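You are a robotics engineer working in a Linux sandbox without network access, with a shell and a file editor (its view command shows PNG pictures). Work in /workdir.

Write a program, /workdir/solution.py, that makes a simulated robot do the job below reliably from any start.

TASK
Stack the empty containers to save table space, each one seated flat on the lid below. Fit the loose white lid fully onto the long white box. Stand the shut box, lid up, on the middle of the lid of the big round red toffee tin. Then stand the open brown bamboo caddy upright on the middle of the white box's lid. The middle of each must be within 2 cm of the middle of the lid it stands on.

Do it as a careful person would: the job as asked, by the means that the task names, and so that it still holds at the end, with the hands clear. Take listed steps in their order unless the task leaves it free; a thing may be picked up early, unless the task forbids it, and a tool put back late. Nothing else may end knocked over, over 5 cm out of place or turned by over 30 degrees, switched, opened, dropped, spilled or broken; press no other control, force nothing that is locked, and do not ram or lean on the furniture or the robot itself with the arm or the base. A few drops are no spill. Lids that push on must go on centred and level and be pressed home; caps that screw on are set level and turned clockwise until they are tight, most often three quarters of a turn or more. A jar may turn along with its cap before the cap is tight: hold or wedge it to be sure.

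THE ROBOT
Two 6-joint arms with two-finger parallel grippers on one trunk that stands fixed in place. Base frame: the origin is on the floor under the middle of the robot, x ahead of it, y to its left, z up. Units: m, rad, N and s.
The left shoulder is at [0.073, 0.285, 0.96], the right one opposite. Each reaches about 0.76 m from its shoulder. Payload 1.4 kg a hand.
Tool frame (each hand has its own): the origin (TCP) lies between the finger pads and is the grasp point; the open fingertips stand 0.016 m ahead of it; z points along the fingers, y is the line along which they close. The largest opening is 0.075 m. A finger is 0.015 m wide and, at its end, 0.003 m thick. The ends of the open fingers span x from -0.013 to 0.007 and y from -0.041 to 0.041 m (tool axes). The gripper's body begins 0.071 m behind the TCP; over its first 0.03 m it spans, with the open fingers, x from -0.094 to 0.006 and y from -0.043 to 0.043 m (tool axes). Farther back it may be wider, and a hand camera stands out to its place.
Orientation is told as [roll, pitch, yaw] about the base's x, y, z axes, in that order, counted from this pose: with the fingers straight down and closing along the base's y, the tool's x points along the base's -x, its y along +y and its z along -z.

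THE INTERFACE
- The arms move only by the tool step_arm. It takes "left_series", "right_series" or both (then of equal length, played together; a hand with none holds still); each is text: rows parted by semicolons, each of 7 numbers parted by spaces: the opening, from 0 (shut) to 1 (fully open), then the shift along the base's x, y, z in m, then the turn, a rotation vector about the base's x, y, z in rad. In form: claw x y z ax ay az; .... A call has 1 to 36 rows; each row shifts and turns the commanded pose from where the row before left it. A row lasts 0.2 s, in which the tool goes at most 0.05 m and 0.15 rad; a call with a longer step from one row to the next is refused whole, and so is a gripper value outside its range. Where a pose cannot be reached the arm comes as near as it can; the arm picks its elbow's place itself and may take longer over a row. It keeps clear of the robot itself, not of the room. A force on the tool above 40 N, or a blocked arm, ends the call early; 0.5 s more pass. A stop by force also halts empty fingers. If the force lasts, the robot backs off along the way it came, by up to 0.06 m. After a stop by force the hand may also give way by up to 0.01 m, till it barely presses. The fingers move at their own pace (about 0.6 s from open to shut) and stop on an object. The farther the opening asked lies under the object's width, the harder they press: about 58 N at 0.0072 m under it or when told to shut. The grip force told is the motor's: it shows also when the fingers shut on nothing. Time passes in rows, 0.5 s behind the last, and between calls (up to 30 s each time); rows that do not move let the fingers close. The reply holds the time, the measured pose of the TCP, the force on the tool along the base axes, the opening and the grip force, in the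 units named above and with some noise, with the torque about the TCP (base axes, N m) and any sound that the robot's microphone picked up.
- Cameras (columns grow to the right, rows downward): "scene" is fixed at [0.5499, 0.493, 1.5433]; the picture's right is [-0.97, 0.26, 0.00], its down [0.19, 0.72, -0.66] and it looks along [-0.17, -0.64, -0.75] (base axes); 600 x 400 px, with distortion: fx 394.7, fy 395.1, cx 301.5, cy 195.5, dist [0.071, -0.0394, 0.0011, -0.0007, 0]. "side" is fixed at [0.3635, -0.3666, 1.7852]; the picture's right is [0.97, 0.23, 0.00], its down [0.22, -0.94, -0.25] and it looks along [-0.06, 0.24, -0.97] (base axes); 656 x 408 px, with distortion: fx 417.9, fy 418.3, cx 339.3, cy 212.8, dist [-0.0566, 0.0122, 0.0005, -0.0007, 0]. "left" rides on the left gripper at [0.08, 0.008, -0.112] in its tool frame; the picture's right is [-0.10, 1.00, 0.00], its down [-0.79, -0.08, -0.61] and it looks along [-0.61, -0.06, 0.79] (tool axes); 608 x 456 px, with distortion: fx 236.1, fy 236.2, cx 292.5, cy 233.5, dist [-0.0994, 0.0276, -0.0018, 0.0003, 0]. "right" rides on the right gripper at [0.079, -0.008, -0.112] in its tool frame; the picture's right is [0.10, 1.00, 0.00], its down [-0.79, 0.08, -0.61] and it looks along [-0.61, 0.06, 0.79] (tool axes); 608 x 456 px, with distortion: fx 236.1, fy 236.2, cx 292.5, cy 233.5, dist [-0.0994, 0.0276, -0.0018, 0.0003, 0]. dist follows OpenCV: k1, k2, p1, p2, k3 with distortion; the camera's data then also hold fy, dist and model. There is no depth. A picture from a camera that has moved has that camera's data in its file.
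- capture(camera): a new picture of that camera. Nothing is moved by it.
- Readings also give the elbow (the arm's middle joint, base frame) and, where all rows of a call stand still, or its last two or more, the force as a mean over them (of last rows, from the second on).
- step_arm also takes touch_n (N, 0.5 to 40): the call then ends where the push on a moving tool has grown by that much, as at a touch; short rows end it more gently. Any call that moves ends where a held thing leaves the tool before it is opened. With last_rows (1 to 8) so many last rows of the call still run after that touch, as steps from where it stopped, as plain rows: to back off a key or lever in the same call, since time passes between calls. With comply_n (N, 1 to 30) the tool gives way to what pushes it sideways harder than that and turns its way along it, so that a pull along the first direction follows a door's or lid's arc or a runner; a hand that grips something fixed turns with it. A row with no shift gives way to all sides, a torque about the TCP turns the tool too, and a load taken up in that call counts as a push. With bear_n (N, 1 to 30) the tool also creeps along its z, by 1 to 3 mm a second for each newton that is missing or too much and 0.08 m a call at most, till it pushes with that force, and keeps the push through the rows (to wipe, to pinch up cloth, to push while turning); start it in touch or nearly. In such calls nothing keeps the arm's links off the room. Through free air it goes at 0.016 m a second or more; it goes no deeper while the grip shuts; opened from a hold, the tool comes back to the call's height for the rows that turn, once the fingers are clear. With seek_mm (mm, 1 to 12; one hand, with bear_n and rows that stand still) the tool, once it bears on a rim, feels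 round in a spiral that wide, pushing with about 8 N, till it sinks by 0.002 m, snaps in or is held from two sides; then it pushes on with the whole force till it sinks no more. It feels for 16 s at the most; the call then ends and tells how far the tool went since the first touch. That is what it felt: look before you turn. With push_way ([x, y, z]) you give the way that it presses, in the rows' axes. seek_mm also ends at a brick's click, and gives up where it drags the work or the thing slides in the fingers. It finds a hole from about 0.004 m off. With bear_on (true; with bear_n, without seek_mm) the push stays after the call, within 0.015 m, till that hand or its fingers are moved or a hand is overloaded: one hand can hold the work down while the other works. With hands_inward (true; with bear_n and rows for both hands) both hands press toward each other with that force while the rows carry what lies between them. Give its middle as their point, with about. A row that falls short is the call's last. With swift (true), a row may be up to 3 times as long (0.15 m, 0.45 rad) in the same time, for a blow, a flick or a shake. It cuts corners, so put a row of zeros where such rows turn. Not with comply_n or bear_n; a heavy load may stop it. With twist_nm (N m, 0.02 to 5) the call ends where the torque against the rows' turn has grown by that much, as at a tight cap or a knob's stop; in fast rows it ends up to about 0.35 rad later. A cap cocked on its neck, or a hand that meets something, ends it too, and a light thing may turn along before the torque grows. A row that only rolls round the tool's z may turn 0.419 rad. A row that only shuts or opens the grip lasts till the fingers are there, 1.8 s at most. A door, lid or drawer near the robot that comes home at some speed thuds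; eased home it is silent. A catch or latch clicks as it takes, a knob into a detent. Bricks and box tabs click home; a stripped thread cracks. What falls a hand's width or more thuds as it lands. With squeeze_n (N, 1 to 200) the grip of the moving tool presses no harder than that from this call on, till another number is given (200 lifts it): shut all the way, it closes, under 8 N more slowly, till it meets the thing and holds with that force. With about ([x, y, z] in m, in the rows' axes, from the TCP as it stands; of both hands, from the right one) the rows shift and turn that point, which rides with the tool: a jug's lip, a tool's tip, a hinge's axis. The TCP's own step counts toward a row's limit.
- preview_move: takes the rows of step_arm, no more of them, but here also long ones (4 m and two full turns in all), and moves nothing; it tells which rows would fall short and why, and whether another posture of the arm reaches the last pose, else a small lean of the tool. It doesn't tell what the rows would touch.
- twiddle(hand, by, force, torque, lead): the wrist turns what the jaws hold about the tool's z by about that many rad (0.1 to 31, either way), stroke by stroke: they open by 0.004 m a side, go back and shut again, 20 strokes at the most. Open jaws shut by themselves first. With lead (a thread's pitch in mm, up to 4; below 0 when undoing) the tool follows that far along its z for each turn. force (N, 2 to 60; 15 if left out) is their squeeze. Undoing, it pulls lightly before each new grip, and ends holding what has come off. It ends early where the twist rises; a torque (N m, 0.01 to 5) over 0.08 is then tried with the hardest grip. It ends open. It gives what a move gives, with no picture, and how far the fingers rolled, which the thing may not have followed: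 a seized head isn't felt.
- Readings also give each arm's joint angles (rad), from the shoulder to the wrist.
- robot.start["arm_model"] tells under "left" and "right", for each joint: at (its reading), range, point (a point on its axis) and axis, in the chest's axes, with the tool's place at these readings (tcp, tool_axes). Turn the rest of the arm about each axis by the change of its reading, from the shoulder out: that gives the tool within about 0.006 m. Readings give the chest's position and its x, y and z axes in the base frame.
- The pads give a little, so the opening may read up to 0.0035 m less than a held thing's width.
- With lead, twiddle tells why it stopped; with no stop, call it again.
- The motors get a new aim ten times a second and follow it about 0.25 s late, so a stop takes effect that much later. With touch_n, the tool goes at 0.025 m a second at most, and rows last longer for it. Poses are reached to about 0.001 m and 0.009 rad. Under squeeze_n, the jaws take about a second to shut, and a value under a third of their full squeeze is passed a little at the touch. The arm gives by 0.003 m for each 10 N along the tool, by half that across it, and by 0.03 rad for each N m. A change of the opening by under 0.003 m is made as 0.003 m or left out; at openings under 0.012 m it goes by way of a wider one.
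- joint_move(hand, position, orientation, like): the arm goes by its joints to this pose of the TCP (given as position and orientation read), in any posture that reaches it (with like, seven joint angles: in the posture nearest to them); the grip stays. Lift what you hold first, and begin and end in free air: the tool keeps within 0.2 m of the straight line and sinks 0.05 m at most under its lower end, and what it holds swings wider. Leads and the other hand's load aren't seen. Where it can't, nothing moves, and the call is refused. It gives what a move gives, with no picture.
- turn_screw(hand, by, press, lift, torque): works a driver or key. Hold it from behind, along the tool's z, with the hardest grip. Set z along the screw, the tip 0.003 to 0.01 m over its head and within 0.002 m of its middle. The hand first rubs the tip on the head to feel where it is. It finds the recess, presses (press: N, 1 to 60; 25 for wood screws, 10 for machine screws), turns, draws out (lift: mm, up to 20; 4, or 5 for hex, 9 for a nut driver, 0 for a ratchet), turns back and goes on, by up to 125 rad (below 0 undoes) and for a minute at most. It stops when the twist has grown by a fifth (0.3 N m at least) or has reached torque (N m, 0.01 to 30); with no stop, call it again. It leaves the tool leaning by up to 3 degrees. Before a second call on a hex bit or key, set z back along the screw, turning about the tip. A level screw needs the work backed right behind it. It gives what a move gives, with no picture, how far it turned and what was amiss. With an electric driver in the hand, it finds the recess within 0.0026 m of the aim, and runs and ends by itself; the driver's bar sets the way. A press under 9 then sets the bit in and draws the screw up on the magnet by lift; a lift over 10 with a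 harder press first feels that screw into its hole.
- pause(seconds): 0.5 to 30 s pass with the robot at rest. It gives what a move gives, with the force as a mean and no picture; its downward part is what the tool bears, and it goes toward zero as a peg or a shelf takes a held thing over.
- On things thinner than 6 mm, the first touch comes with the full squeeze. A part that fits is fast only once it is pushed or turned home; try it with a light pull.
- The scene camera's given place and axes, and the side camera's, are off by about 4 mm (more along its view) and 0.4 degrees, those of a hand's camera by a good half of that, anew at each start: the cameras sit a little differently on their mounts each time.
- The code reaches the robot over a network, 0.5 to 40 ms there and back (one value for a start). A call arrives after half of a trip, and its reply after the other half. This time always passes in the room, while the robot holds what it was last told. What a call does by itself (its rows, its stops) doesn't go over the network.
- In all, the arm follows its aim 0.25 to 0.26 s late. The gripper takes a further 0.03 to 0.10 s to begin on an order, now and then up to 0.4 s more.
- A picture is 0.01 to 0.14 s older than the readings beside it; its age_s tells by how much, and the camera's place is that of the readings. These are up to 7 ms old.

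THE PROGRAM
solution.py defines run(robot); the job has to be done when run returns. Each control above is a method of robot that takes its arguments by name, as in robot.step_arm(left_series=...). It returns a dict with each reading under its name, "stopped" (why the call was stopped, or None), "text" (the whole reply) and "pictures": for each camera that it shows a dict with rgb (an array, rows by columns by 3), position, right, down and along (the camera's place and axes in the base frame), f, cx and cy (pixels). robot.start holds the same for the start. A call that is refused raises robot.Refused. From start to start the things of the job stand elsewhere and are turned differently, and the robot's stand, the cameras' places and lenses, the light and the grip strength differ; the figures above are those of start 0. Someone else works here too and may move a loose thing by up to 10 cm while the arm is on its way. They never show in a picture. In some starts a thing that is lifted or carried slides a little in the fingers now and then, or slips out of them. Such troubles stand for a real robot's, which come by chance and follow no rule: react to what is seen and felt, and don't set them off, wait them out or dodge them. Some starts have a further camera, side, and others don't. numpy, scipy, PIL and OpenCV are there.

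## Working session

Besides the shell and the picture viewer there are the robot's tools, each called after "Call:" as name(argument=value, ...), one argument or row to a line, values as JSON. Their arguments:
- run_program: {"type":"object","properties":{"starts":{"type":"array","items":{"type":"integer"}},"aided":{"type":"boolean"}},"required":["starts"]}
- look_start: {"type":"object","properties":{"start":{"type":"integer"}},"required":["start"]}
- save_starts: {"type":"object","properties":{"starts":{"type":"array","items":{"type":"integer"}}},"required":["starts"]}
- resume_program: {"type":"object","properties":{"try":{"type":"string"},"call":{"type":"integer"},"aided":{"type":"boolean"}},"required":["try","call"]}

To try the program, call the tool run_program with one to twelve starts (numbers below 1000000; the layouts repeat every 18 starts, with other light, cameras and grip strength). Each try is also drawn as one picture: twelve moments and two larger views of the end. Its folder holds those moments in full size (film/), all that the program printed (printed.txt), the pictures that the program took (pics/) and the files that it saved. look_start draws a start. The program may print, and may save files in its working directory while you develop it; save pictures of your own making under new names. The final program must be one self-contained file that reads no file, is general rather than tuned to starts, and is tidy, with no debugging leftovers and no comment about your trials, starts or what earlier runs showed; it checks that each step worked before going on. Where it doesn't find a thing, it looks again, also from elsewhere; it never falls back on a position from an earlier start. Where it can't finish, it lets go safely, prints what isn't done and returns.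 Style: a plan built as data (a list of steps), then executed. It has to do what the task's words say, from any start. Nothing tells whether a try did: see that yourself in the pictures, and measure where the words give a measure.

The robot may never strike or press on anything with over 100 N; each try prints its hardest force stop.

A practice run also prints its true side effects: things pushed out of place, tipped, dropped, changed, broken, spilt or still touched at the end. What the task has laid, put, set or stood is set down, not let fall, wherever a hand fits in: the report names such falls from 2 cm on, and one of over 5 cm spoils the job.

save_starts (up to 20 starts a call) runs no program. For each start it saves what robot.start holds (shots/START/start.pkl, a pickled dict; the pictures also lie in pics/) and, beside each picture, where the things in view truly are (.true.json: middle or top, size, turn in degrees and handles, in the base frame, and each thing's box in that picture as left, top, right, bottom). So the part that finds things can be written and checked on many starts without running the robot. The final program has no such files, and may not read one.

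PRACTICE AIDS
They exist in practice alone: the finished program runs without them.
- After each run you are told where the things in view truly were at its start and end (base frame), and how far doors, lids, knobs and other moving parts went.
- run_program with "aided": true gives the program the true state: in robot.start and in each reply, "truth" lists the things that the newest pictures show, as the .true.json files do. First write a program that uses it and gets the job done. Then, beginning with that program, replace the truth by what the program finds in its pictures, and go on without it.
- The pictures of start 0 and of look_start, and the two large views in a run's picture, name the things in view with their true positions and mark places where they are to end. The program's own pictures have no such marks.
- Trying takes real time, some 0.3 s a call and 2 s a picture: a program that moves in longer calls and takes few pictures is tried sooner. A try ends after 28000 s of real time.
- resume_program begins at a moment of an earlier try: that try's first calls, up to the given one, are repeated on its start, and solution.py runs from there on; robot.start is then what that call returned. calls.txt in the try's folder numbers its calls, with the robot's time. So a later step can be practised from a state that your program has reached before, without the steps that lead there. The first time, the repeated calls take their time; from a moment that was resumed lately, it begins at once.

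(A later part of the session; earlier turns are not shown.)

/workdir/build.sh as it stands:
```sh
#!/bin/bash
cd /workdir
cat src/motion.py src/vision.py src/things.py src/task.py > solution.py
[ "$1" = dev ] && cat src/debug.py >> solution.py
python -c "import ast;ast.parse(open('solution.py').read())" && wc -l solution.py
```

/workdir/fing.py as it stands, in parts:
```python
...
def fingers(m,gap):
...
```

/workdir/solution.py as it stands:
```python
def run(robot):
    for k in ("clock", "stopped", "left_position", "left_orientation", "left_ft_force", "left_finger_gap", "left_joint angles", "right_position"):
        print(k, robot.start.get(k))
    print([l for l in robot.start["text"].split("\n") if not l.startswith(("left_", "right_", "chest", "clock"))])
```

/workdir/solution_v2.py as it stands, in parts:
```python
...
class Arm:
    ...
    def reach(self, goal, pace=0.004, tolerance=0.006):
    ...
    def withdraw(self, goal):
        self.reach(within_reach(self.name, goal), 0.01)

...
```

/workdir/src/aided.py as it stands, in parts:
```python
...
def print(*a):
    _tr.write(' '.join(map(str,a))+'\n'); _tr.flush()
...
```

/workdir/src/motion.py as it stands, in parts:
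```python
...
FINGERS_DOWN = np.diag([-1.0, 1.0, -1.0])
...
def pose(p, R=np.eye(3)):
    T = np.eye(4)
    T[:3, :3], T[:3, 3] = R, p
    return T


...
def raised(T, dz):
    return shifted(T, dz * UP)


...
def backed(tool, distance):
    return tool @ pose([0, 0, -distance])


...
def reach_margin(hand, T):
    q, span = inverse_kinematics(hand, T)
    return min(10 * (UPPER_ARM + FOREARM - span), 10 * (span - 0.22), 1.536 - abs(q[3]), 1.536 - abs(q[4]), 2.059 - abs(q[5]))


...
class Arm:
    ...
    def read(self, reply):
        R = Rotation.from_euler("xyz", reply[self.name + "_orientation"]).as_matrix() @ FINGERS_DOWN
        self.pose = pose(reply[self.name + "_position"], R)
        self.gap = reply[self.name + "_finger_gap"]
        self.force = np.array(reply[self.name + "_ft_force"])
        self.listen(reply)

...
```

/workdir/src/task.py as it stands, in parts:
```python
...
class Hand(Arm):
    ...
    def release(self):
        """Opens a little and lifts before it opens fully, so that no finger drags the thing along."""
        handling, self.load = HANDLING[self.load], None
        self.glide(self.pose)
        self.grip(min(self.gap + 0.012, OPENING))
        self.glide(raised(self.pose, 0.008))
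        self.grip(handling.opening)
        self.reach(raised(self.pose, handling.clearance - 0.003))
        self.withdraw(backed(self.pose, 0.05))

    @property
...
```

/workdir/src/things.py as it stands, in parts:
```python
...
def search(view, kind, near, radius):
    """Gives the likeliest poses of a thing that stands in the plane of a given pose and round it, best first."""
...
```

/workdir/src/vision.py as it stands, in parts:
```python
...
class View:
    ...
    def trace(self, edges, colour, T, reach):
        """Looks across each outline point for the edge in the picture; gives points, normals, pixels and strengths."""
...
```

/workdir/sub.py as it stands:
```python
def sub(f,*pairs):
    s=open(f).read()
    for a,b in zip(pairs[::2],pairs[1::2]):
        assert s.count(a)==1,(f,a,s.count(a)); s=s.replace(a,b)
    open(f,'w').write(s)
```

Call:
resume_program(
  try="042_start113",
  call=167,
)

```text
start 113: the program ran to its end; ended at 212 s after 0 calls; force stops 0; side effects: none; picture: runs/046_start113/film.png
truly, at the start (base frame, m): long white box middle [0.494, -0.354, 0.776], turned -90.0 degrees; toffee tin lid middle [0.55, 0.0, 0.82], turned -90.0 degrees; bamboo caddy middle [0.531, 0.211, 0.818], turned -15.0 degrees; long white box lid middle [0.37, -0.18, 0.759], turned -90.0 degrees; toffee tin middle [0.55, 0.0, 0.788], turned -90.0 degrees
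truly, at the end (base frame, m): long white box middle [0.553, -0.006, 0.855], turned 35.0 degrees; toffee tin lid middle [0.55, 0.0, 0.82], turned -90.0 degrees; bamboo caddy middle [0.562, -0.013, 0.951], turned -31.0 degrees; long white box lid middle [0.553, -0.006, 0.874], turned 35.0 degrees; toffee tin middle [0.55, 0.0, 0.788], turned -90.0 degrees; tiny chain bell middle [0.725, 0.067, 0.756], turned to 0.0 degrees (shut 0.0, open 360.0); small chain bell clapper middle [0.763, -0.034, 0.753], turned to 0.0 degrees (shut -26.0, open 26.0); small chain bell middle [0.776, -0.031, 0.756], turned to -0.2 degrees (shut 0.0, open 360.0); tiny string bell middle [0.713, 0.204, 0.761], turned to 0.1 degrees (shut 0.0, open 360.0); mini cow bell clip jaw middle [0.854, 0.051, 0.793], turned to -0.0 degrees (shut 0.0, open 32.0); mini cow bell clip middle [0.859, 0.052, 0.787], turned to -0.6 degrees (shut -55.0, open 55.0); mini cow bell clip jaw middle [0.872, 0.014, 0.793], turned to -0.0 degrees (shut 0.0, open 32.0); mini cow bell clip middle [0.877, 0.015, 0.787], turned to -0.6 degrees (shut -55.0, open 55.0); medium chain bell clapper middle [0.836, -0.055, 0.754], turned to 0.0 degrees (shut -25.0, open 25.0); mini cow bell middle [0.857, 0.051, 0.762], turned -81.0 degrees; ribbed bell middle [0.855, 0.097, 0.766], turned -42.0 degrees
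truly, parts that move: tiny chain bell turns from 0 (shut) to 360 (open) degrees: 0 at the start, 0 to 0 on the way, 0 at the end; small chain bell clapper turns from -26 (shut) to 26 (open) degrees: 0 at the start, 0 to 0 on the way, 0 at the end; small chain bell turns from 0 (shut) to 360 (open) degrees: -0.2 at the start, -0.2 to -0.2 on the way, -0.2 at the end; tiny string bell turns from 0 (shut) to 360 (open) degrees: 0.1 at the start, 0.1 to 0.1 on the way, 0.1 at the end; mini cow bell clip jaw turns from 0 (shut) to 32 (open) degrees: -0 at the start, -0 to -0 on the way, -0 at the end; mini cow bell clip turns from -55 (shut) to 55 (open) degrees: -0.6 at the start, -0.6 to -0.6 on the way, -0.6 at the end; mini cow bell clip jaw turns from 0 (shut) to 32 (open) degrees: -0 at the start, -0 to -0 on the way, -0 at the end; mini cow bell clip turns from -55 (shut) to 55 (open) degrees: -0.6 at the start, -0.6 to -0.6 on the way, -0.6 at the end
clock 212.2
stopped None
left_position [0.5753, 0.0346, 1.0717]
left_orientation [0.01, -0.822, -0.585]
left_ft_force [-1.7, 0.3, -0.7]
left_finger_gap 0.0398
left_joint angles [0.459, 0.915, 0.0, 0.276, 1.133, 1.489, -0.086]
right_position [0.3708, -0.1111, 1.0846]
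["left joints allow a turn about the tool's z of: [0.524, 0.0]"]
```

```bash
cd /workdir && cat > s26.py <<'E'
import glob,re,pickle,sys,numpy as np
exec(open('src/motion.py').read())
for d in sorted(sum([glob.glob(f'runs/{p}_*') for p in sys.argv[1:]],[])):
    MV,_=pickle.load(open(d+'/moves.pkl','rb'))
    ks=[i for i in range(1,len(MV)) if MV[i-1][1][0,0]==0 and 0.15<MV[i][1][0,0]<0.35 and MV[i][0]==MV[i-1][0]]
    if not ks: continue
    h,_,p,o,q,*_=MV[ks[-1]]; T=pose(p,Rotation.from_euler('xyz',o).as_matrix()@FINGERS_DOWN)
    pl=[l for l in open(d+'/trace.txt') if 'PLAN caddy' in l][-1]
    print(d[5:],h[0],'planned',re.search(r'lean (\d+)',pl)[1],pl.split('margins')[1].strip(),'| lean %.0f margin %.2f up %.2f back %.2f'%(np.degrees(np.arccos(-T[2,2])),reach_margin(h,T),reach_margin(h,raised(T,.045)),reach_margin(h,backed(raised(T,.008),.04))))
E
python s26.py 038 039 043
```

```text
038_start55 l planned 55 0.59 [0.52, 0.71] | lean 56 margin 0.70 up 0.45 back 0.80
038_start56 r planned 50 0.48 [0.55, 0.74] | lean 48 margin 0.57 up 0.33 back 0.62
038_start57 l planned 50 0.39 [0.5, 0.69] | lean 53 margin 0.78 up 0.53 back 0.86
038_start58 r planned 60 1.20 [0.48, 0.66] | lean 65 margin 0.85 up 0.61 back 1.03
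038_start59 l planned 55 0.86 [0.47, 0.66] | lean 52 margin 0.60 up 0.36 back 0.69
038_start60 l planned 40 0.49 [0.45, 0.66] | lean 40 margin 0.63 up 0.36 back 0.59
038_start61 r planned 50 0.91 [0.48, 0.68] | lean 51 margin 0.67 up 0.41 back 0.73
038_start62 r planned 55 0.58 [0.48, 0.67] | lean 54 margin 0.61 up 0.36 back 0.70
038_start63 l planned 45 0.58 [0.31, 0.5] | lean 45 margin 0.51 up 0.25 back 0.53
038_start64 r planned 50 1.19 [0.39, 0.57] | lean 49 margin 0.44 up 0.20 back 0.51
038_start65 l planned 50 0.73 [0.49, 0.69] | lean 41 margin 0.40 up 0.14 back 0.39
038_start66 l planned 45 0.50 [0.43, 0.63] | lean 42 margin 0.51 up 0.25 back 0.50
039_start67 r planned 50 0.84 [0.53, 0.72] | lean 55 margin 0.83 up 0.56 back 0.90
039_start68 l planned 65 0.80 [0.53, 0.69] | lean 67 margin 0.62 up 0.40 back 0.82
039_start69 l planned 55 0.66 [0.5, 0.69] | lean 54 margin 0.69 up 0.45 back 0.79
039_start70 l planned 50 0.44 [0.52, 0.72] | lean 52 margin 0.73 up 0.47 back 0.80
039_start71 l planned 60 0.91 [0.45, 0.62] | lean 58 margin 0.44 up 0.19 back 0.56
039_start72 l planned 50 0.45 [0.43, 0.62] | lean 49 margin 0.48 up 0.23 back 0.54
039_start73 l planned 50 0.59 [0.35, 0.54] | lean 53 margin 0.49 up 0.24 back 0.58
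039_start74 r planned 45 1.01 [0.5, 0.7] | lean 39 margin 0.19 up -0.06 back 0.17
039_start75 l planned 50 0.67 [0.48, 0.67] | lean 49 margin 0.63 up 0.37 back 0.67
039_start76 r planned 60 1.17 [0.53, 0.72] | lean 65 margin 0.83 up 0.60 back 1.01
039_start77 l planned 55 0.86 [0.44, 0.63] | lean 52 margin 0.55 up 0.31 back 0.64
039_start78 l planned 40 1.36 [0.46, 0.67] | lean 35 margin 0.44 up 0.17 back 0.37
043_start113 l planned 55 0.82 [0.42, 0.61] | lean 46 margin 0.30 up 0.06 back 0.34
```

```bash
cd /workdir && python - <<'E'
from sub import sub
sub('src/task.py',
'''"""Opens a little and lifts before it opens fully, so that no finger drags the thing along."""''',
'''"""Opens a little and lifts before it opens fully, so that no finger drags the thing, then backs out along the fingers."""''',
'''        self.reach(raised(self.pose, handling.clearance - 0.003))
        self.withdraw(backed(self.pose, 0.05))
''','''        self.reach(backed(self.pose, handling.clearance))
        self.withdraw(backed(raised(self.pose, 0.015), 0.035))
''')
E
./build.sh && cp solution.py solution_v3.py && diff solution_v2.py solution.py
```

```text
1034 solution.py
635c635
<         """Opens a little and lifts before it opens fully, so that no finger drags the thing along."""
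---
>         """Opens a little and lifts before it opens fully, so that no finger drags the thing, then backs out along the fingers."""
641,642c641,642
<         self.reach(raised(self.pose, handling.clearance - 0.003))
<         self.withdraw(backed(self.pose, 0.05))
---
>         self.reach(backed(self.pose, handling.clearance))
>         self.withdraw(backed(raised(self.pose, 0.015), 0.035))
```

Call:
run_program(
  starts=[122,123,124,125,126,127,128,129,130],
)

```text
start 122: the program ran to its end; ended at 245 s after 181 calls; force stops 0; side effects: none; picture: runs/047_start122/film.png
truly, at the start (base frame, m): long white box middle [0.537, -0.357, 0.776], turned -90.0 degrees; toffee tin lid middle [0.6, 0.0, 0.82], turned -90.0 degrees; bamboo caddy middle [0.556, 0.181, 0.818], turned -141.0 degrees; long white box lid middle [0.42, -0.18, 0.759], turned -90.0 degrees; toffee tin middle [0.6, 0.0, 0.788], turned -90.0 degrees
truly, at the end (base frame, m): long white box middle [0.601, 0.001, 0.855], turned 30.0 degrees; toffee tin lid middle [0.6, 0.0, 0.82], turned -90.0 degrees; bamboo caddy middle [0.602, 0.004, 0.952], turned -151.0 degrees; long white box lid middle [0.601, 0.001, 0.875], turned 30.0 degrees
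truly, parts that move: postal scale tare button slides from 0 (shut) to 2 (open) mm: -0 at the start, -0 to -0 on the way, -0 at the end; small chain bell turns from 0 (shut) to 360 (open) degrees: -0.2 at the start, -0.2 to -0.2 on the way, -0.2 at the end; medium chain bell clapper turns from -25 (shut) to 25 (open) degrees: 0 at the start, 0 to 0 on the way, 0 at the end; small chain bell clapper turns from -26 (shut) to 26 (open) degrees: 0 at the start, 0 to 0 on the way, 0 at the end; tiny chain bell turns from 0 (shut) to 360 (open) degrees: 0 at the start, 0 to 0 on the way, 0 at the end; tiny string bell turns from 0 (shut) to 360 (open) degrees: 0.1 at the start, 0.1 to 0.1 on the way, 0.1 at the end; mini cow bell clip jaw turns from 0 (shut) to 32 (open) degrees: -0 at the start, -0 to -0 on the way, -0 at the end; mini cow bell clip turns from -55 (shut) to 55 (open) degrees: -0.6 at the start, -0.6 to -0.6 on the way, -0.6 at the end
done

start 123: the program ran to its end; ended at 200 s after 152 calls; force stops 0; side effects: none; picture: runs/047_start123/film.png
truly, at the start (base frame, m): long white box middle [0.519, -0.214, 0.776], turned -90.0 degrees; toffee tin lid middle [0.55, 0.0, 0.82], turned -90.0 degrees; bamboo caddy middle [0.424, 0.198, 0.818], turned 122.0 degrees; long white box lid middle [0.37, -0.18, 0.759], turned -90.0 degrees; toffee tin middle [0.55, 0.0, 0.788], turned -90.0 degrees; postal scale tare button middle [0.594, -0.435, 0.769], slid to -0.0 (shut 0.0, open 0.002)
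truly, at the end (base frame, m): long white box middle [0.547, 0.0, 0.855], turned -150.0 degrees; toffee tin lid middle [0.55, 0.0, 0.82], turned -90.0 degrees; bamboo caddy middle [0.546, 0.0, 0.951], turned 130.0 degrees; long white box lid middle [0.547, 0.0, 0.874], turned -150.0 degrees; postal scale tare button middle [0.594, -0.435, 0.769], slid to -0.0 (shut 0.0, open 0.002)
truly, parts that move: postal scale tare button slides from 0 (shut) to 2 (open) mm: -0 at the start, -0 to -0 on the way, -0 at the end; small chain bell clapper turns from -26 (shut) to 26 (open) degrees: 0 at the start, 0 to 0 on the way, 0 at the end; small chain bell turns from 0 (shut) to 360 (open) degrees: -0.2 at the start, -0.2 to -0.2 on the way, -0.2 at the end; tiny chain bell turns from 0 (shut) to 360 (open) degrees: 0 at the start, 0 to 0 on the way, 0 at the end; medium chain bell clapper turns from -25 (shut) to 25 (open) degrees: 0 at the start, 0 to 0 on the way, 0 at the end; medium chain bell turns from 0 (shut) to 360 (open) degrees: -1.3 at the start, -1.3 to -1.3 on the way, -1.3 at the end; large chain bell turns from 0 (shut) to 360 (open) degrees: 0.3 at the start, 0.3 to 0.3 on the way, 0.3 at the end; mini cow bell clip jaw turns from 0 (shut) to 32 (open) degrees: -0 at the start, -0 to -0 on the way, -0 at the end
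done

start 124: the program ran to its end; ended at 189 s after 151 calls; force stops 0; side effects: none; picture: runs/047_start124/film.png
truly, at the start (base frame, m): long white box middle [0.49, -0.283, 0.776], turned -90.0 degrees; toffee tin lid middle [0.55, 0.05, 0.82], turned -90.0 degrees; bamboo caddy middle [0.488, 0.331, 0.818], turned 13.0 degrees; long white box lid middle [0.37, -0.13, 0.759], turned -90.0 degrees; toffee tin middle [0.55, 0.05, 0.788], turned -90.0 degrees; postal scale tare button middle [0.594, -0.385, 0.769], slid to -0.0 (shut 0.0, open 0.002); pen middle [0.615, -0.475, 0.755], turned -30.0 degrees
truly, at the end (base frame, m): long white box middle [0.549, 0.052, 0.855], turned -144.0 degrees; toffee tin lid middle [0.55, 0.05, 0.82], turned -90.0 degrees; bamboo caddy middle [0.546, 0.056, 0.952], turned -1.0 degrees; long white box lid middle [0.549, 0.052, 0.875], turned -144.0 degrees; postal scale tare button middle [0.594, -0.385, 0.769], slid to -0.0 (shut 0.0, open 0.002); toffee tin middle [0.55, 0.05, 0.788], turned -90.0 degrees; pen middle [0.615, -0.475, 0.755], turned -30.0 degrees
truly, parts that move: postal scale tare button slides from 0 (shut) to 2 (open) mm: -0 at the start, -0 to -0 on the way, -0 at the end; small chain bell clapper turns from -26 (shut) to 26 (open) degrees: 0 at the start, 0 to 0 on the way, 0 at the end; tiny chain bell turns from 0 (shut) to 360 (open) degrees: 0 at the start, 0 to 0 on the way, 0 at the end; small chain bell turns from 0 (shut) to 360 (open) degrees: -0.2 at the start, -0.2 to -0.2 on the way, -0.2 at the end; medium chain bell clapper turns from -25 (shut) to 25 (open) degrees: 0 at the start, 0 to 0 on the way, 0 at the end; medium chain bell turns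 from 0 (shut) to 360 (open) degrees: -1.3 at the start, -1.3 to -1.3 on the way, -1.3 at the end; tiny string bell turns from 0 (shut) to 360 (open) degrees: 0.1 at the start, 0.1 to 0.1 on the way, 0.1 at the end; mini cow bell clip jaw turns from 0 (shut) to 32 (open) degrees: -0 at the start, -0 to -0 on the way, -0 at the end
done

start 125: the program ran to its end; ended at 246 s after 193 calls; force stops 0; side effects: none; picture: runs/047_start125/film.png
truly, at the start (base frame, m): long white box middle [0.526, -0.383, 0.776], turned -90.0 degrees; toffee tin lid middle [0.55, -0.05, 0.82], turned -90.0 degrees; bamboo caddy middle [0.544, 0.176, 0.818], turned 156.0 degrees; long white box lid middle [0.37, -0.23, 0.759], turned -90.0 degrees; toffee tin middle [0.55, -0.05, 0.788], turned -90.0 degrees
truly, at the end (base frame, m): long white box middle [0.548, -0.055, 0.855], turned 30.0 degrees; toffee tin lid middle [0.55, -0.05, 0.82], turned -90.0 degrees; bamboo caddy middle [0.552, -0.058, 0.951], turned 136.0 degrees; long white box lid middle [0.548, -0.055, 0.874], turned 30.0 degrees; postal scale tare button middle [0.594, -0.485, 0.769], slid to -0.0 (shut 0.0, open 0.002); toffee tin middle [0.55, -0.05, 0.788], turned -90.0 degrees
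truly, parts that move: postal scale tare button slides from 0 (shut) to 2 (open) mm: -0 at the start, -0 to -0 on the way, -0 at the end; small chain bell clapper turns from -26 (shut) to 26 (open) degrees: 0 at the start, 0 to 0 on the way, 0 at the end; small chain bell turns from 0 (shut) to 360 (open) degrees: -0.2 at the start, -0.2 to -0.2 on the way, -0.2 at the end; tiny chain bell turns from 0 (shut) to 360 (open) degrees: 0 at the start, 0 to 0 on the way, 0 at the end; medium chain bell clapper turns from -25 (shut) to 25 (open) degrees: 0 at the start, 0 to 0 on the way, 0 at the end; medium chain bell turns from 0 (shut) to 360 (open) degrees: -1.3 at the start, -1.3 to -1.3 on the way, -1.3 at the end; large chain bell turns from 0 (shut) to 360 (open) degrees: 0.3 at the start, 0.3 to 0.3 on the way, 0.3 at the end; tiny string bell turns from 0 (shut) to 360 (open) degrees: 0.1 at the start, 0.1 to 0.1 on the way, 0.1 at the end
done

start 126: the program ran to its end; ended at 210 s after 159 calls; force stops 0; side effects: none; picture: runs/047_start126/film.png
truly, at the start (base frame, m): long white box middle [0.456, -0.383, 0.776], turned -90.0 degrees; toffee tin lid middle [0.5, -0.05, 0.82], turned -90.0 degrees; bamboo caddy middle [0.456, 0.225, 0.818], turned 141.0 degrees; long white box lid middle [0.32, -0.23, 0.759], turned -90.0 degrees; toffee tin middle [0.5, -0.05, 0.788], turned -90.0 degrees; postal scale tare button middle [0.544, -0.485, 0.769], slid to -0.0 (shut 0.0, open 0.002); pen middle [0.565, -0.575, 0.755], turned -30.0 degrees; postal scale middle [0.63, -0.43, 0.759], turned -90.0 degrees
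truly, at the end (base frame, m): long white box middle [0.497, -0.053, 0.855], turned 30.0 degrees; toffee tin lid middle [0.5, -0.05, 0.82], turned -90.0 degrees; bamboo caddy middle [0.495, -0.052, 0.951], turned 126.0 degrees; long white box lid middle [0.497, -0.053, 0.874], turned 30.0 degrees; postal scale tare button middle [0.544, -0.485, 0.769], slid to -0.0 (shut 0.0, open 0.002); toffee tin middle [0.5, -0.05, 0.788], turned -90.0 degrees; brass turtle middle [0.633, 0.361, 0.757], turned -50.0 degrees; postal scale middle [0.63, -0.43, 0.759], turned -90.0 degrees
truly, parts that move: postal scale tare button slides from 0 (shut) to 2 (open) mm: -0 at the start, -0 to -0 on the way, -0 at the end; small chain bell clapper turns from -26 (shut) to 26 (open) degrees: 0 at the start, 0 to 0 on the way, 0 at the end; small chain bell turns from 0 (shut) to 360 (open) degrees: -0.2 at the start, -0.2 to -0.2 on the way, -0.2 at the end; tiny chain bell turns from 0 (shut) to 360 (open) degrees: 0 at the start, 0 to 0 on the way, 0 at the end; medium chain bell clapper turns from -25 (shut) to 25 (open) degrees: 0 at the start, 0 to 0 on the way, 0 at the end; medium chain bell turns from 0 (shut) to 360 (open) degrees: -1.3 at the start, -1.3 to -1.3 on the way, -1.3 at the end; large chain bell turns from 0 (shut) to 360 (open) degrees: 0.3 at the start, 0.3 to 0.3 on the way, 0.3 at the end; tiny string bell turns from 0 (shut) to 360 (open) degrees: 0.1 at the start, 0.1 to 0.1 on the way, 0.1 at the end
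done

start 127: the program ran to its end; ended at 267 s after 197 calls; force stops 0; side effects: none; picture: runs/047_start127/film.png
truly, at the start (base frame, m): long white box middle [0.503, -0.249, 0.776], turned -90.0 degrees; toffee tin lid middle [0.55, 0.0, 0.82], turned -90.0 degrees; bamboo caddy middle [0.512, 0.248, 0.818], turned 90.0 degrees; long white box lid middle [0.37, -0.18, 0.759], turned -90.0 degrees; toffee tin middle [0.55, 0.0, 0.788], turned -90.0 degrees; postal scale tare button middle [0.594, -0.435, 0.769], slid to -0.0 (shut 0.0, open 0.002)
truly, at the end (base frame, m): long white box middle [0.552, 0.002, 0.855], turned -149.0 degrees; toffee tin lid middle [0.55, 0.0, 0.82], turned -90.0 degrees; bamboo caddy middle [0.554, 0.001, 0.951], turned 74.0 degrees; long white box lid middle [0.552, 0.002, 0.874], turned -149.0 degrees; postal scale tare button middle [0.594, -0.435, 0.769], slid to -0.0 (shut 0.0, open 0.002)
truly, parts that move: postal scale tare button slides from 0 (shut) to 2 (open) mm: -0 at the start, -0 to -0 on the way, -0 at the end; small chain bell clapper turns from -26 (shut) to 26 (open) degrees: 0 at the start, 0 to 0 on the way, 0 at the end; small chain bell turns from 0 (shut) to 360 (open) degrees: -0.2 at the start, -0.2 to -0.2 on the way, -0.2 at the end; tiny chain bell turns from 0 (shut) to 360 (open) degrees: 0 at the start, 0 to 0 on the way, 0 at the end; medium chain bell clapper turns from -25 (shut) to 25 (open) degrees: 0 at the start, 0 to 0 on the way, 0 at the end; medium chain bell turns from 0 (shut) to 360 (open) degrees: -1.3 at the start, -1.3 to -1.3 on the way, -1.3 at the end; large chain bell turns from 0 (shut) to 360 (open) degrees: 0.3 at the start,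 0.3 to 0.3 on the way, 0.3 at the end; mini cow bell clip jaw turns from 0 (shut) to 32 (open) degrees: -0 at the start, -0 to -0 on the way, -0 at the end
done

start 128: the program ran to its end; ended at 202 s after 159 calls; force stops 0; side effects: none; picture: runs/047_start128/film.png
truly, at the start (base frame, m): long white box middle [0.447, -0.397, 0.776], turned -90.0 degrees; toffee tin lid middle [0.55, -0.05, 0.82], turned -90.0 degrees; bamboo caddy middle [0.406, 0.175, 0.818], turned 65.0 degrees; long white box lid middle [0.37, -0.23, 0.759], turned -90.0 degrees; toffee tin middle [0.55, -0.05, 0.788], turned -90.0 degrees
truly, at the end (base frame, m): long white box middle [0.546, -0.051, 0.855], turned 29.0 degrees; toffee tin lid middle [0.55, -0.05, 0.82], turned -90.0 degrees; bamboo caddy middle [0.55, -0.051, 0.952], turned 35.0 degrees; long white box lid middle [0.546, -0.051, 0.875], turned 29.0 degrees; postal scale tare button middle [0.594, -0.485, 0.769], slid to -0.0 (shut 0.0, open 0.002); toffee tin middle [0.55, -0.05, 0.788], turned -90.0 degrees
truly, parts that move: postal scale tare button slides from 0 (shut) to 2 (open) mm: -0 at the start, -0 to -0 on the way, -0 at the end; tiny chain bell turns from 0 (shut) to 360 (open) degrees: 0 at the start, 0 to 0 on the way, 0 at the end; small chain bell turns from 0 (shut) to 360 (open) degrees: -0.2 at the start, -0.2 to -0.2 on the way, -0.2 at the end; tiny string bell turns from 0 (shut) to 360 (open) degrees: 0.1 at the start, 0.1 to 0.1 on the way, 0.1 at the end; mini cow bell clip jaw turns from 0 (shut) to 32 (open) degrees: -0 at the start, -0 to -0 on the way, -0 at the end; medium chain bell turns from 0 (shut) to 360 (open) degrees: -1.3 at the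 start, -1.3 to -1.3 on the way, -1.3 at the end; mini cow bell clip jaw turns from 0 (shut) to 32 (open) degrees: -0 at the start, -0 to -0 on the way, -0 at the end; large chain bell turns from 0 (shut) to 360 (open) degrees: 0.3 at the start, 0.3 to 0.3 on the way, 0.3 at the end
done

start 129: the program ran to its end; ended at 200 s after 150 calls; force stops 0; side effects: none; picture: runs/047_start129/film.png
truly, at the start (base frame, m): long white box middle [0.481, -0.217, 0.776], turned -90.0 degrees; toffee tin lid middle [0.55, 0.05, 0.82], turned -90.0 degrees; bamboo caddy middle [0.423, 0.258, 0.818], turned 166.0 degrees; long white box lid middle [0.37, -0.13, 0.759], turned -90.0 degrees; toffee tin middle [0.55, 0.05, 0.788], turned -90.0 degrees; postal scale tare button middle [0.594, -0.385, 0.769], slid to -0.0 (shut 0.0, open 0.002)
truly, at the end (base frame, m): long white box middle [0.55, 0.047, 0.855], turned -144.0 degrees; toffee tin lid middle [0.55, 0.05, 0.82], turned -90.0 degrees; bamboo caddy middle [0.549, 0.048, 0.951], turned 166.0 degrees; long white box lid middle [0.55, 0.047, 0.874], turned -144.0 degrees; postal scale tare button middle [0.594, -0.385, 0.769], slid to -0.0 (shut 0.0, open 0.002); toffee tin middle [0.55, 0.05, 0.788], turned -90.0 degrees; pen middle [0.615, -0.475, 0.755], turned -30.0 degrees
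truly, parts that move: postal scale tare button slides from 0 (shut) to 2 (open) mm: -0 at the start, -0 to -0 on the way, -0 at the end; small chain bell clapper turns from -26 (shut) to 26 (open) degrees: 0 at the start, 0 to 0 on the way, 0 at the end; tiny chain bell turns from 0 (shut) to 360 (open) degrees: 0 at the start, 0 to 0 on the way, 0 at the end; small chain bell turns from 0 (shut) to 360 (open) degrees: -0.2 at the start, -0.2 to -0.2 on the way, -0.2 at the end; medium chain bell turns from 0 (shut) to 360 (open) degrees: -1.3 at the start, -1.3 to -1.3 on the way, -1.3 at the end; medium chain bell clapper turns from -25 (shut) to 25 (open) degrees: 0 at the start, 0 to 0 on the way, 0 at the end; tiny string bell turns from 0 (shut) to 360 (open) degrees: 0.1 at the start, 0.1 to 0.1 on the way, 0.1 at the end; mini cow bell clip jaw turns from 0 (shut) to 32 (open) degrees: -0 at the start, -0 to -0 on the way, -0 at the end
done

start 130: the program ran to its end; ended at 260 s after 197 calls; force stops 0; side effects: none; picture: runs/047_start130/film.png
truly, at the start (base frame, m): long white box middle [0.57, -0.34, 0.776], turned -90.0 degrees; toffee tin lid middle [0.6, -0.05, 0.82], turned -90.0 degrees; bamboo caddy middle [0.396, 0.131, 0.818], turned -172.0 degrees; long white box lid middle [0.42, -0.23, 0.759], turned -90.0 degrees; toffee tin middle [0.6, -0.05, 0.788], turned -90.0 degrees
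truly, at the end (base frame, m): long white box middle [0.598, -0.049, 0.855], turned 27.0 degrees; toffee tin lid middle [0.6, -0.05, 0.82], turned -90.0 degrees; bamboo caddy middle [0.596, -0.049, 0.952], turned 164.0 degrees; long white box lid middle [0.598, -0.049, 0.875], turned 27.0 degrees
truly, parts that move: postal scale tare button slides from 0 (shut) to 2 (open) mm: -0 at the start, -0 to -0 on the way, -0 at the end; small chain bell turns from 0 (shut) to 360 (open) degrees: -0.2 at the start, -0.2 to -0.2 on the way, -0.2 at the end; medium chain bell turns from 0 (shut) to 360 (open) degrees: -1.3 at the start, -1.3 to -1.3 on the way, -1.3 at the end; tiny chain bell turns from 0 (shut) to 360 (open) degrees: 0 at the start, 0 to 0 on the way, 0 at the end; large chain bell turns from 0 (shut) to 360 (open) degrees: 0.3 at the start, 0.3 to 0.3 on the way, 0.3 at the end; small chain bell clapper turns from -26 (shut) to 26 (open) degrees: 0 at the start, 0 to 0 on the way, 0 at the end; medium chain bell clapper turns from -25 (shut) to 25 (open) degrees: 0 at the start, 0 to 0 on the way, 0 at the end; tiny string bell turns from 0 (shut) to 360 (open) degrees: 0.1 at the start, 0.1 to 0.1 on the way, 0.1 at the end
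done
```

```bash
cd /workdir && cmp solution.py solution_v3.py && echo same && wc -l solution.py
```

```text
same
1034 solution.py
```

Call:
run_program(
  starts=[131,132,133,134,135,136,137,138,139],
)

```text
start 131: the program ran to its end; ended at 207 s after 164 calls; force stops 0; side effects: none; picture: runs/048_start131/film.png
truly, at the start (base frame, m): long white box middle [0.494, -0.354, 0.776], turned -90.0 degrees; toffee tin lid middle [0.55, 0.0, 0.82], turned -90.0 degrees; bamboo caddy middle [0.531, 0.211, 0.818], turned -15.0 degrees; long white box lid middle [0.37, -0.18, 0.759], turned -90.0 degrees; toffee tin middle [0.55, 0.0, 0.788], turned -90.0 degrees; postal scale tare button middle [0.594, -0.435, 0.769], slid to -0.0 (shut 0.0, open 0.002)
truly, at the end (base frame, m): long white box middle [0.549, 0.0, 0.855], turned 35.0 degrees; toffee tin lid middle [0.55, 0.0, 0.82], turned -90.0 degrees; bamboo caddy middle [0.551, -0.001, 0.951], turned -23.0 degrees; long white box lid middle [0.549, 0.0, 0.874], turned 35.0 degrees; postal scale tare button middle [0.594, -0.435, 0.769], slid to -0.0 (shut 0.0, open 0.002)
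truly, parts that move: postal scale tare button slides from 0 (shut) to 2 (open) mm: -0 at the start, -0 to -0 on the way, -0 at the end; small chain bell clapper turns from -26 (shut) to 26 (open) degrees: 0 at the start, 0 to 0 on the way, 0 at the end; small chain bell turns from 0 (shut) to 360 (open) degrees: -0.2 at the start, -0.2 to -0.2 on the way, -0.2 at the end; tiny chain bell turns from 0 (shut) to 360 (open) degrees: 0 at the start, 0 to 0 on the way, 0 at the end; medium chain bell clapper turns from -25 (shut) to 25 (open) degrees: 0 at the start, 0 to 0 on the way, 0 at the end; tiny string bell turns from 0 (shut) to 360 (open) degrees: 0.1 at the start, 0.1 to 0.1 on the way, 0.1 at the end; medium chain bell turns from 0 (shut) to 360 (open) degrees: -1.3 at the start, -1.3 to -1.3 on the way, -1.3 at the end; large chain bell turns from 0 (shut) to 360 (open) degrees: 0.3 at the start, 0.3 to 0.3 on the way, 0.3 at the end
done

start 132: the program ran to its end; ended at 189 s after 150 calls; force stops 0; side effects: none; picture: runs/048_start132/film.png
truly, at the start (base frame, m): long white box middle [0.42, -0.246, 0.776], turned -90.0 degrees; toffee tin lid middle [0.5, 0.05, 0.82], turned -90.0 degrees; bamboo caddy middle [0.449, 0.288, 0.818], turned -97.0 degrees; long white box lid middle [0.32, -0.13, 0.759], turned -90.0 degrees; toffee tin middle [0.5, 0.05, 0.788], turned -90.0 degrees; postal scale tare button middle [0.544, -0.385, 0.769], slid to -0.0 (shut 0.0, open 0.002); postal scale middle [0.63, -0.33, 0.759], turned -90.0 degrees; pen middle [0.565, -0.475, 0.755], turned -30.0 degrees
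truly, at the end (base frame, m): long white box middle [0.497, 0.047, 0.855], turned -143.0 degrees; toffee tin lid middle [0.5, 0.05, 0.82], turned -90.0 degrees; bamboo caddy middle [0.496, 0.041, 0.952], turned -108.0 degrees; long white box lid middle [0.498, 0.047, 0.875], turned -143.0 degrees; postal scale tare button middle [0.544, -0.385, 0.769], slid to -0.0 (shut 0.0, open 0.002); toffee tin middle [0.5, 0.05, 0.788], turned -90.0 degrees; pen middle [0.565, -0.475, 0.755], turned -30.0 degrees; postal scale middle [0.63, -0.33, 0.759], turned -90.0 degrees
truly, parts that move: postal scale tare button slides from 0 (shut) to 2 (open) mm: -0 at the start, -0 to -0 on the way, -0 at the end; tiny string bell turns from 0 (shut) to 360 (open) degrees: 0.1 at the start, 0.1 to 0.1 on the way, 0.1 at the end; small chain bell clapper turns from -26 (shut) to 26 (open) degrees: 0 at the start, 0 to 0 on the way, 0 at the end; tiny chain bell turns from 0 (shut) to 360 (open) degrees: 0 at the start, 0 to 0 on the way, 0 at the end; small chain bell turns from 0 (shut) to 360 (open) degrees: -0.2 at the start, -0.2 to -0.2 on the way, -0.2 at the end; medium chain bell clapper turns from -25 (shut) to 25 (open) degrees: 0 at the start, 0 to 0 on the way, 0 at the end; medium chain bell turns from 0 (shut) to 360 (open) degrees: -1.3 at the start, -1.3 to -1.3 on the way, -1.3 at the end; mini cow bell clip jaw turns from 0 (shut) to 32 (open) degrees: -0 at the start, -0 to -0 on the way, -0 at the end
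done

start 133: the program ran to its end; ended at 277 s after 214 calls; force stops 0; side effects: none; picture: runs/048_start133/film.png
truly, at the start (base frame, m): long white box middle [0.449, -0.323, 0.776], turned -90.0 degrees; toffee tin lid middle [0.55, -0.05, 0.82], turned -90.0 degrees; bamboo caddy middle [0.353, 0.187, 0.818], turned -145.0 degrees; long white box lid middle [0.37, -0.23, 0.759], turned -90.0 degrees; toffee tin middle [0.55, -0.05, 0.788], turned -90.0 degrees
truly, at the end (base frame, m): long white box middle [0.548, -0.053, 0.855], turned 29.0 degrees; toffee tin lid middle [0.55, -0.05, 0.82], turned -90.0 degrees; bamboo caddy middle [0.55, -0.054, 0.951], turned -162.0 degrees; long white box lid middle [0.548, -0.053, 0.874], turned 29.0 degrees; postal scale tare button middle [0.594, -0.485, 0.769], slid to -0.0 (shut 0.0, open 0.002); toffee tin middle [0.55, -0.05, 0.788], turned -90.0 degrees
truly, parts that move: postal scale tare button slides from 0 (shut) to 2 (open) mm: -0 at the start, -0 to -0 on the way, -0 at the end; small chain bell clapper turns from -26 (shut) to 26 (open) degrees: 0 at the start, 0 to 0 on the way, 0 at the end; tiny chain bell turns from 0 (shut) to 360 (open) degrees: 0 at the start, 0 to 0 on the way, 0 at the end; small chain bell turns from 0 (shut) to 360 (open) degrees: -0.2 at the start, -0.2 to -0.2 on the way, -0.2 at the end; medium chain bell clapper turns from -25 (shut) to 25 (open) degrees: 0 at the start, 0 to 0 on the way, 0 at the end; medium chain bell turns from 0 (shut) to 360 (open) degrees: -1.3 at the start, -1.3 to -1.3 on the way, -1.3 at the end; tiny string bell turns from 0 (shut) to 360 (open) degrees: 0.1 at the start, 0.1 to 0.1 on the way,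 0.1 at the end; mini cow bell clip jaw turns from 0 (shut) to 32 (open) degrees: -0 at the start, -0 to -0 on the way, -0 at the end
stand the box on the tin: the right hand is held up
done

start 134: the program ran to its end; ended at 262 s after 199 calls; force stops 0; side effects: none; picture: runs/048_start134/film.png
truly, at the start (base frame, m): long white box middle [0.472, -0.326, 0.776], turned -90.0 degrees; toffee tin lid middle [0.55, 0.0, 0.82], turned -90.0 degrees; bamboo caddy middle [0.369, 0.261, 0.818], turned -134.0 degrees; long white box lid middle [0.37, -0.18, 0.759], turned -90.0 degrees; toffee tin middle [0.55, 0.0, 0.788], turned -90.0 degrees; postal scale tare button middle [0.594, -0.435, 0.769], slid to -0.0 (shut 0.0, open 0.002)
truly, at the end (base frame, m): long white box middle [0.549, -0.001, 0.855], turned 28.0 degrees; toffee tin lid middle [0.55, 0.0, 0.82], turned -90.0 degrees; bamboo caddy middle [0.551, -0.002, 0.951], turned 130.0 degrees; long white box lid middle [0.549, -0.001, 0.874], turned 28.0 degrees; postal scale tare button middle [0.594, -0.435, 0.769], slid to -0.0 (shut 0.0, open 0.002)
truly, parts that move: postal scale tare button slides from 0 (shut) to 2 (open) mm: -0 at the start, -0 to -0 on the way, -0 at the end; small chain bell clapper turns from -26 (shut) to 26 (open) degrees: 0 at the start, 0 to 0 on the way, 0 at the end; tiny chain bell turns from 0 (shut) to 360 (open) degrees: 0 at the start, 0 to 0 on the way, 0 at the end; small chain bell turns from 0 (shut) to 360 (open) degrees: -0.2 at the start, -0.2 to -0.2 on the way, -0.2 at the end; medium chain bell clapper turns from -25 (shut) to 25 (open) degrees: 0 at the start, 0 to 0 on the way, 0 at the end; medium chain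 bell turns from 0 (shut) to 360 (open) degrees: -1.3 at the start, -1.3 to -1.3 on the way, -1.3 at the end; tiny string bell turns from 0 (shut) to 360 (open) degrees: 0.1 at the start, 0.1 to 0.1 on the way, 0.1 at the end; mini cow bell clip jaw turns from 0 (shut) to 32 (open) degrees: -0 at the start, -0 to -0 on the way, -0 at the end
stand the caddy on the box: stopped in row 5 (right hand): the held thing left the tool; the commanded pose is now the measured one
done

start 135: the program ran to its end; ended at 198 s after 155 calls; force stops 0; side effects: none; picture: runs/048_start135/film.png
truly, at the start (base frame, m): long white box middle [0.485, -0.221, 0.776], turned -90.0 degrees; toffee tin lid middle [0.55, 0.05, 0.82], turned -90.0 degrees; bamboo caddy middle [0.371, 0.204, 0.818], turned -13.0 degrees; long white box lid middle [0.37, -0.13, 0.759], turned -90.0 degrees; toffee tin middle [0.55, 0.05, 0.788], turned -90.0 degrees; postal scale tare button middle [0.594, -0.385, 0.769], slid to -0.0 (shut 0.0, open 0.002); postal scale middle [0.68, -0.33, 0.759], turned -90.0 degrees
truly, at the end (base frame, m): long white box middle [0.546, 0.049, 0.855], turned -144.0 degrees; toffee tin lid middle [0.55, 0.05, 0.82], turned -90.0 degrees; bamboo caddy middle [0.544, 0.049, 0.951], turned 17.0 degrees; long white box lid middle [0.546, 0.049, 0.874], turned -144.0 degrees; postal scale tare button middle [0.594, -0.385, 0.769], slid to -0.0 (shut 0.0, open 0.002); toffee tin middle [0.55, 0.05, 0.788], turned -90.0 degrees; pen middle [0.615, -0.475, 0.755], turned -30.0 degrees
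truly, parts that move: postal scale tare button slides from 0 (shut) to 2 (open) mm: -0 at the start, -0 to -0 on the way, -0 at the end; small chain bell clapper turns from -26 (shut) to 26 (open) degrees: 0 at the start, 0 to 0 on the way, 0 at the end; small chain bell turns from 0 (shut) to 360 (open) degrees: -0.2 at the start, -0.2 to -0.2 on the way, -0.2 at the end; tiny chain bell turns from 0 (shut) to 360 (open) degrees: 0 at the start, 0 to 0 on the way, 0 at the end; medium chain bell clapper turns from -25 (shut) to 25 (open) degrees: 0 at the start, 0 to 0 on the way, 0 at the end; medium chain bell turns from 0 (shut) to 360 (open) degrees: -1.3 at the start, -1.3 to -1.3 on the way, -1.3 at the end; tiny string bell turns from 0 (shut) to 360 (open) degrees: 0.1 at the start, 0.1 to 0.1 on the way, 0.1 at the end; mini cow bell clip jaw turns from 0 (shut) to 32 (open) degrees: -0 at the start, -0 to -0 on the way, -0 at the end
done

start 136: the program ran to its end; ended at 204 s after 165 calls; force stops 0; side effects: none; picture: runs/048_start136/film.png
truly, at the start (base frame, m): long white box middle [0.503, -0.251, 0.776], turned -90.0 degrees; toffee tin lid middle [0.55, 0.0, 0.82], turned -90.0 degrees; bamboo caddy middle [0.387, 0.165, 0.818], turned -12.0 degrees; long white box lid middle [0.37, -0.18, 0.759], turned -90.0 degrees; toffee tin middle [0.55, 0.0, 0.788], turned -90.0 degrees; postal scale tare button middle [0.594, -0.435, 0.769], slid to -0.0 (shut 0.0, open 0.002)
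truly, at the end (base frame, m): long white box middle [0.555, 0.004, 0.855], turned -150.0 degrees; toffee tin lid middle [0.55, 0.0, 0.82], turned -90.0 degrees; bamboo caddy middle [0.557, 0.003, 0.951], turned -30.0 degrees; long white box lid middle [0.555, 0.004, 0.874], turned -150.0 degrees; postal scale tare button middle [0.594, -0.435, 0.769], slid to -0.0 (shut 0.0, open 0.002)
truly, parts that move: postal scale tare button slides from 0 (shut) to 2 (open) mm: -0 at the start, -0 to -0 on the way, -0 at the end; small chain bell clapper turns from -26 (shut) to 26 (open) degrees: 0 at the start, 0 to 0 on the way, 0 at the end; tiny chain bell turns from 0 (shut) to 360 (open) degrees: 0 at the start, 0 to 0 on the way, 0 at the end; small chain bell turns from 0 (shut) to 360 (open) degrees: -0.2 at the start, -0.2 to -0.2 on the way, -0.2 at the end; medium chain bell clapper turns from -25 (shut) to 25 (open) degrees: 0 at the start, 0 to 0 on the way, 0 at the end; medium chain bell turns from 0 (shut) to 360 (open) degrees: -1.3 at the start, -1.3 to -1.3 on the way, -1.3 at the end; large chain bell turns from 0 (shut) to 360 (open) degrees: 0.3 at the start, 0.3 to 0.3 on the way, 0.3 at the end; tiny string bell turns from 0 (shut) to 360 (open) degrees: 0.1 at the start, 0.1 to 0.1 on the way, 0.1 at the end
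done

start 137: the program ran to its end; ended at 235 s after 174 calls; force stops 0; side effects: none; picture: runs/048_start137/film.png
truly, at the start (base frame, m): long white box middle [0.507, -0.162, 0.776], turned -90.0 degrees; toffee tin lid middle [0.55, 0.05, 0.82], turned -90.0 degrees; bamboo caddy middle [0.387, 0.233, 0.818], turned -61.0 degrees; long white box lid middle [0.37, -0.13, 0.759], turned -90.0 degrees; toffee tin middle [0.55, 0.05, 0.788], turned -90.0 degrees; postal scale tare button middle [0.594, -0.385, 0.769], slid to -0.0 (shut 0.0, open 0.002); postal scale middle [0.68, -0.33, 0.759], turned -90.0 degrees
truly, at the end (base frame, m): long white box middle [0.552, 0.048, 0.855], turned -144.0 degrees; toffee tin lid middle [0.55, 0.05, 0.82], turned -90.0 degrees; bamboo caddy middle [0.553, 0.046, 0.951], turned -30.0 degrees; long white box lid middle [0.552, 0.048, 0.874], turned -144.0 degrees; postal scale tare button middle [0.594, -0.385, 0.769], slid to -0.0 (shut 0.0, open 0.002); toffee tin middle [0.55, 0.05, 0.788], turned -90.0 degrees; pen middle [0.615, -0.475, 0.755], turned -30.0 degrees
truly, parts that move: postal scale tare button slides from 0 (shut) to 2 (open) mm: -0 at the start, -0 to -0 on the way, -0 at the end; small chain bell clapper turns from -26 (shut) to 26 (open) degrees: 0 at the start, 0 to 0 on the way, 0 at the end; small chain bell turns from 0 (shut) to 360 (open) degrees: -0.2 at the start, -0.2 to -0.2 on the way, -0.2 at the end; tiny chain bell turns from 0 (shut) to 360 (open) degrees: 0 at the start, 0 to 0 on the way, 0 at the end; medium chain bell turns from 0 (shut) to 360 (open) degrees: -1.3 at the start, -1.3 to -1.3 on the way, -1.3 at the end; large chain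 bell turns from 0 (shut) to 360 (open) degrees: 0.3 at the start, 0.3 to 0.3 on the way, 0.3 at the end; medium chain bell clapper turns from -25 (shut) to 25 (open) degrees: 0 at the start, 0 to 0 on the way, 0 at the end; tiny string bell turns from 0 (shut) to 360 (open) degrees: 0.1 at the start, 0.1 to 0.1 on the way, 0.1 at the end
done

start 138: the program ran to its end; ended at 169 s after 139 calls; force stops 0; side effects: none; picture: runs/048_start138/film.png
truly, at the start (base frame, m): long white box middle [0.415, -0.264, 0.776], turned -90.0 degrees; toffee tin lid middle [0.5, 0.0, 0.82], turned -90.0 degrees; bamboo caddy middle [0.442, 0.254, 0.818], turned -159.0 degrees; long white box lid middle [0.32, -0.18, 0.759], turned -90.0 degrees; toffee tin middle [0.5, 0.0, 0.788], turned -90.0 degrees; postal scale tare button middle [0.544, -0.435, 0.769], slid to -0.0 (shut 0.0, open 0.002); postal scale middle [0.63, -0.38, 0.759], turned -90.0 degrees; pen middle [0.565, -0.525, 0.755], turned -30.0 degrees
truly, at the end (base frame, m): long white box middle [0.5, -0.002, 0.855], turned -144.0 degrees; toffee tin lid middle [0.5, 0.0, 0.82], turned -90.0 degrees; bamboo caddy middle [0.498, -0.001, 0.952], turned -169.0 degrees; long white box lid middle [0.499, -0.002, 0.875], turned -144.0 degrees; postal scale tare button middle [0.544, -0.435, 0.769], slid to -0.0 (shut 0.0, open 0.002); postal scale middle [0.63, -0.38, 0.759], turned -90.0 degrees; pen middle [0.565, -0.525, 0.755], turned -30.0 degrees; toffee tin middle [0.5, 0.0, 0.788], turned -90.0 degrees; brass turtle middle [0.633, 0.411, 0.757], turned -50.0 degrees
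truly, parts that move: postal scale tare button slides from 0 (shut) to 2 (open) mm: -0 at the start, -0 to -0 on the way, -0 at the end; small chain bell clapper turns from -26 (shut) to 26 (open) degrees: 0 at the start, 0 to 0 on the way, 0 at the end; tiny chain bell turns from 0 (shut) to 360 (open) degrees: 0 at the start, 0 to 0 on the way, 0 at the end; small chain bell turns from 0 (shut) to 360 (open) degrees: -0.2 at the start, -0.2 to -0.2 on the way, -0.2 at the end; medium chain bell clapper turns from -25 (shut) to 25 (open) degrees: 0 at the start, 0 to 0 on the way, 0 at the end; medium chain bell turns from 0 (shut) to 360 (open) degrees: -1.3 at the start, -1.3 to -1.3 on the way, -1.3 at the end; tiny string bell turns from 0 (shut) to 360 (open) degrees: 0.1 at the start, 0.1 to 0.1 on the way, 0.1 at the end; mini cow bell clip jaw turns from 0 (shut) to 32 (open) degrees: -0 at the start, -0 to -0 on the way, -0 at the end
done

start 139: the program ran to its end; ended at 209 s after 158 calls; force stops 0; side effects: none; picture: runs/048_start139/film.png
truly, at the start (base frame, m): long white box middle [0.51, -0.233, 0.776], turned -90.0 degrees; toffee tin lid middle [0.55, -0.05, 0.82], turned -90.0 degrees; bamboo caddy middle [0.334, 0.088, 0.818], turned -99.0 degrees; long white box lid middle [0.37, -0.23, 0.759], turned -90.0 degrees; toffee tin middle [0.55, -0.05, 0.788], turned -90.0 degrees; postal scale tare button middle [0.594, -0.485, 0.769], slid to -0.0 (shut 0.0, open 0.002); postal scale middle [0.68, -0.43, 0.759], turned -90.0 degrees; pen middle [0.615, -0.575, 0.755], turned -30.0 degrees
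truly, at the end (base frame, m): long white box middle [0.55, -0.05, 0.855], turned -154.0 degrees; toffee tin lid middle [0.55, -0.05, 0.82], turned -90.0 degrees; bamboo caddy middle [0.55, -0.053, 0.951], turned -119.0 degrees; long white box lid middle [0.55, -0.05, 0.874], turned -154.0 degrees; postal scale tare button middle [0.594, -0.485, 0.769], slid to -0.0 (shut 0.0, open 0.002); toffee tin middle [0.55, -0.05, 0.788], turned -90.0 degrees
truly, parts that move: postal scale tare button slides from 0 (shut) to 2 (open) mm: -0 at the start, -0 to -0 on the way, -0 at the end; tiny chain bell turns from 0 (shut) to 360 (open) degrees: 0 at the start, 0 to 0 on the way, 0 at the end; small chain bell turns from 0 (shut) to 360 (open) degrees: -0.2 at the start, -0.2 to -0.2 on the way, -0.2 at the end; medium chain bell turns from 0 (shut) to 360 (open) degrees: -1.3 at the start, -1.3 to -1.3 on the way, -1.3 at the end; large chain bell turns from 0 (shut) to 360 (open) degrees: 0.3 at the start, 0.3 to 0.3 on the way, 0.3 at the end; small chain bell clapper turns from -26 (shut) to 26 (open) degrees: 0 at the start, 0 to 0 on the way, 0 at the end; medium chain bell clapper turns from -25 (shut) to 25 (open) degrees: 0 at the start, 0 to 0 on the way, 0 at the end; tiny string bell turns from 0 (shut) to 360 (open) degrees: 0.1 at the start, 0.1 to 0.1 on the way, 0.1 at the end
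done
```

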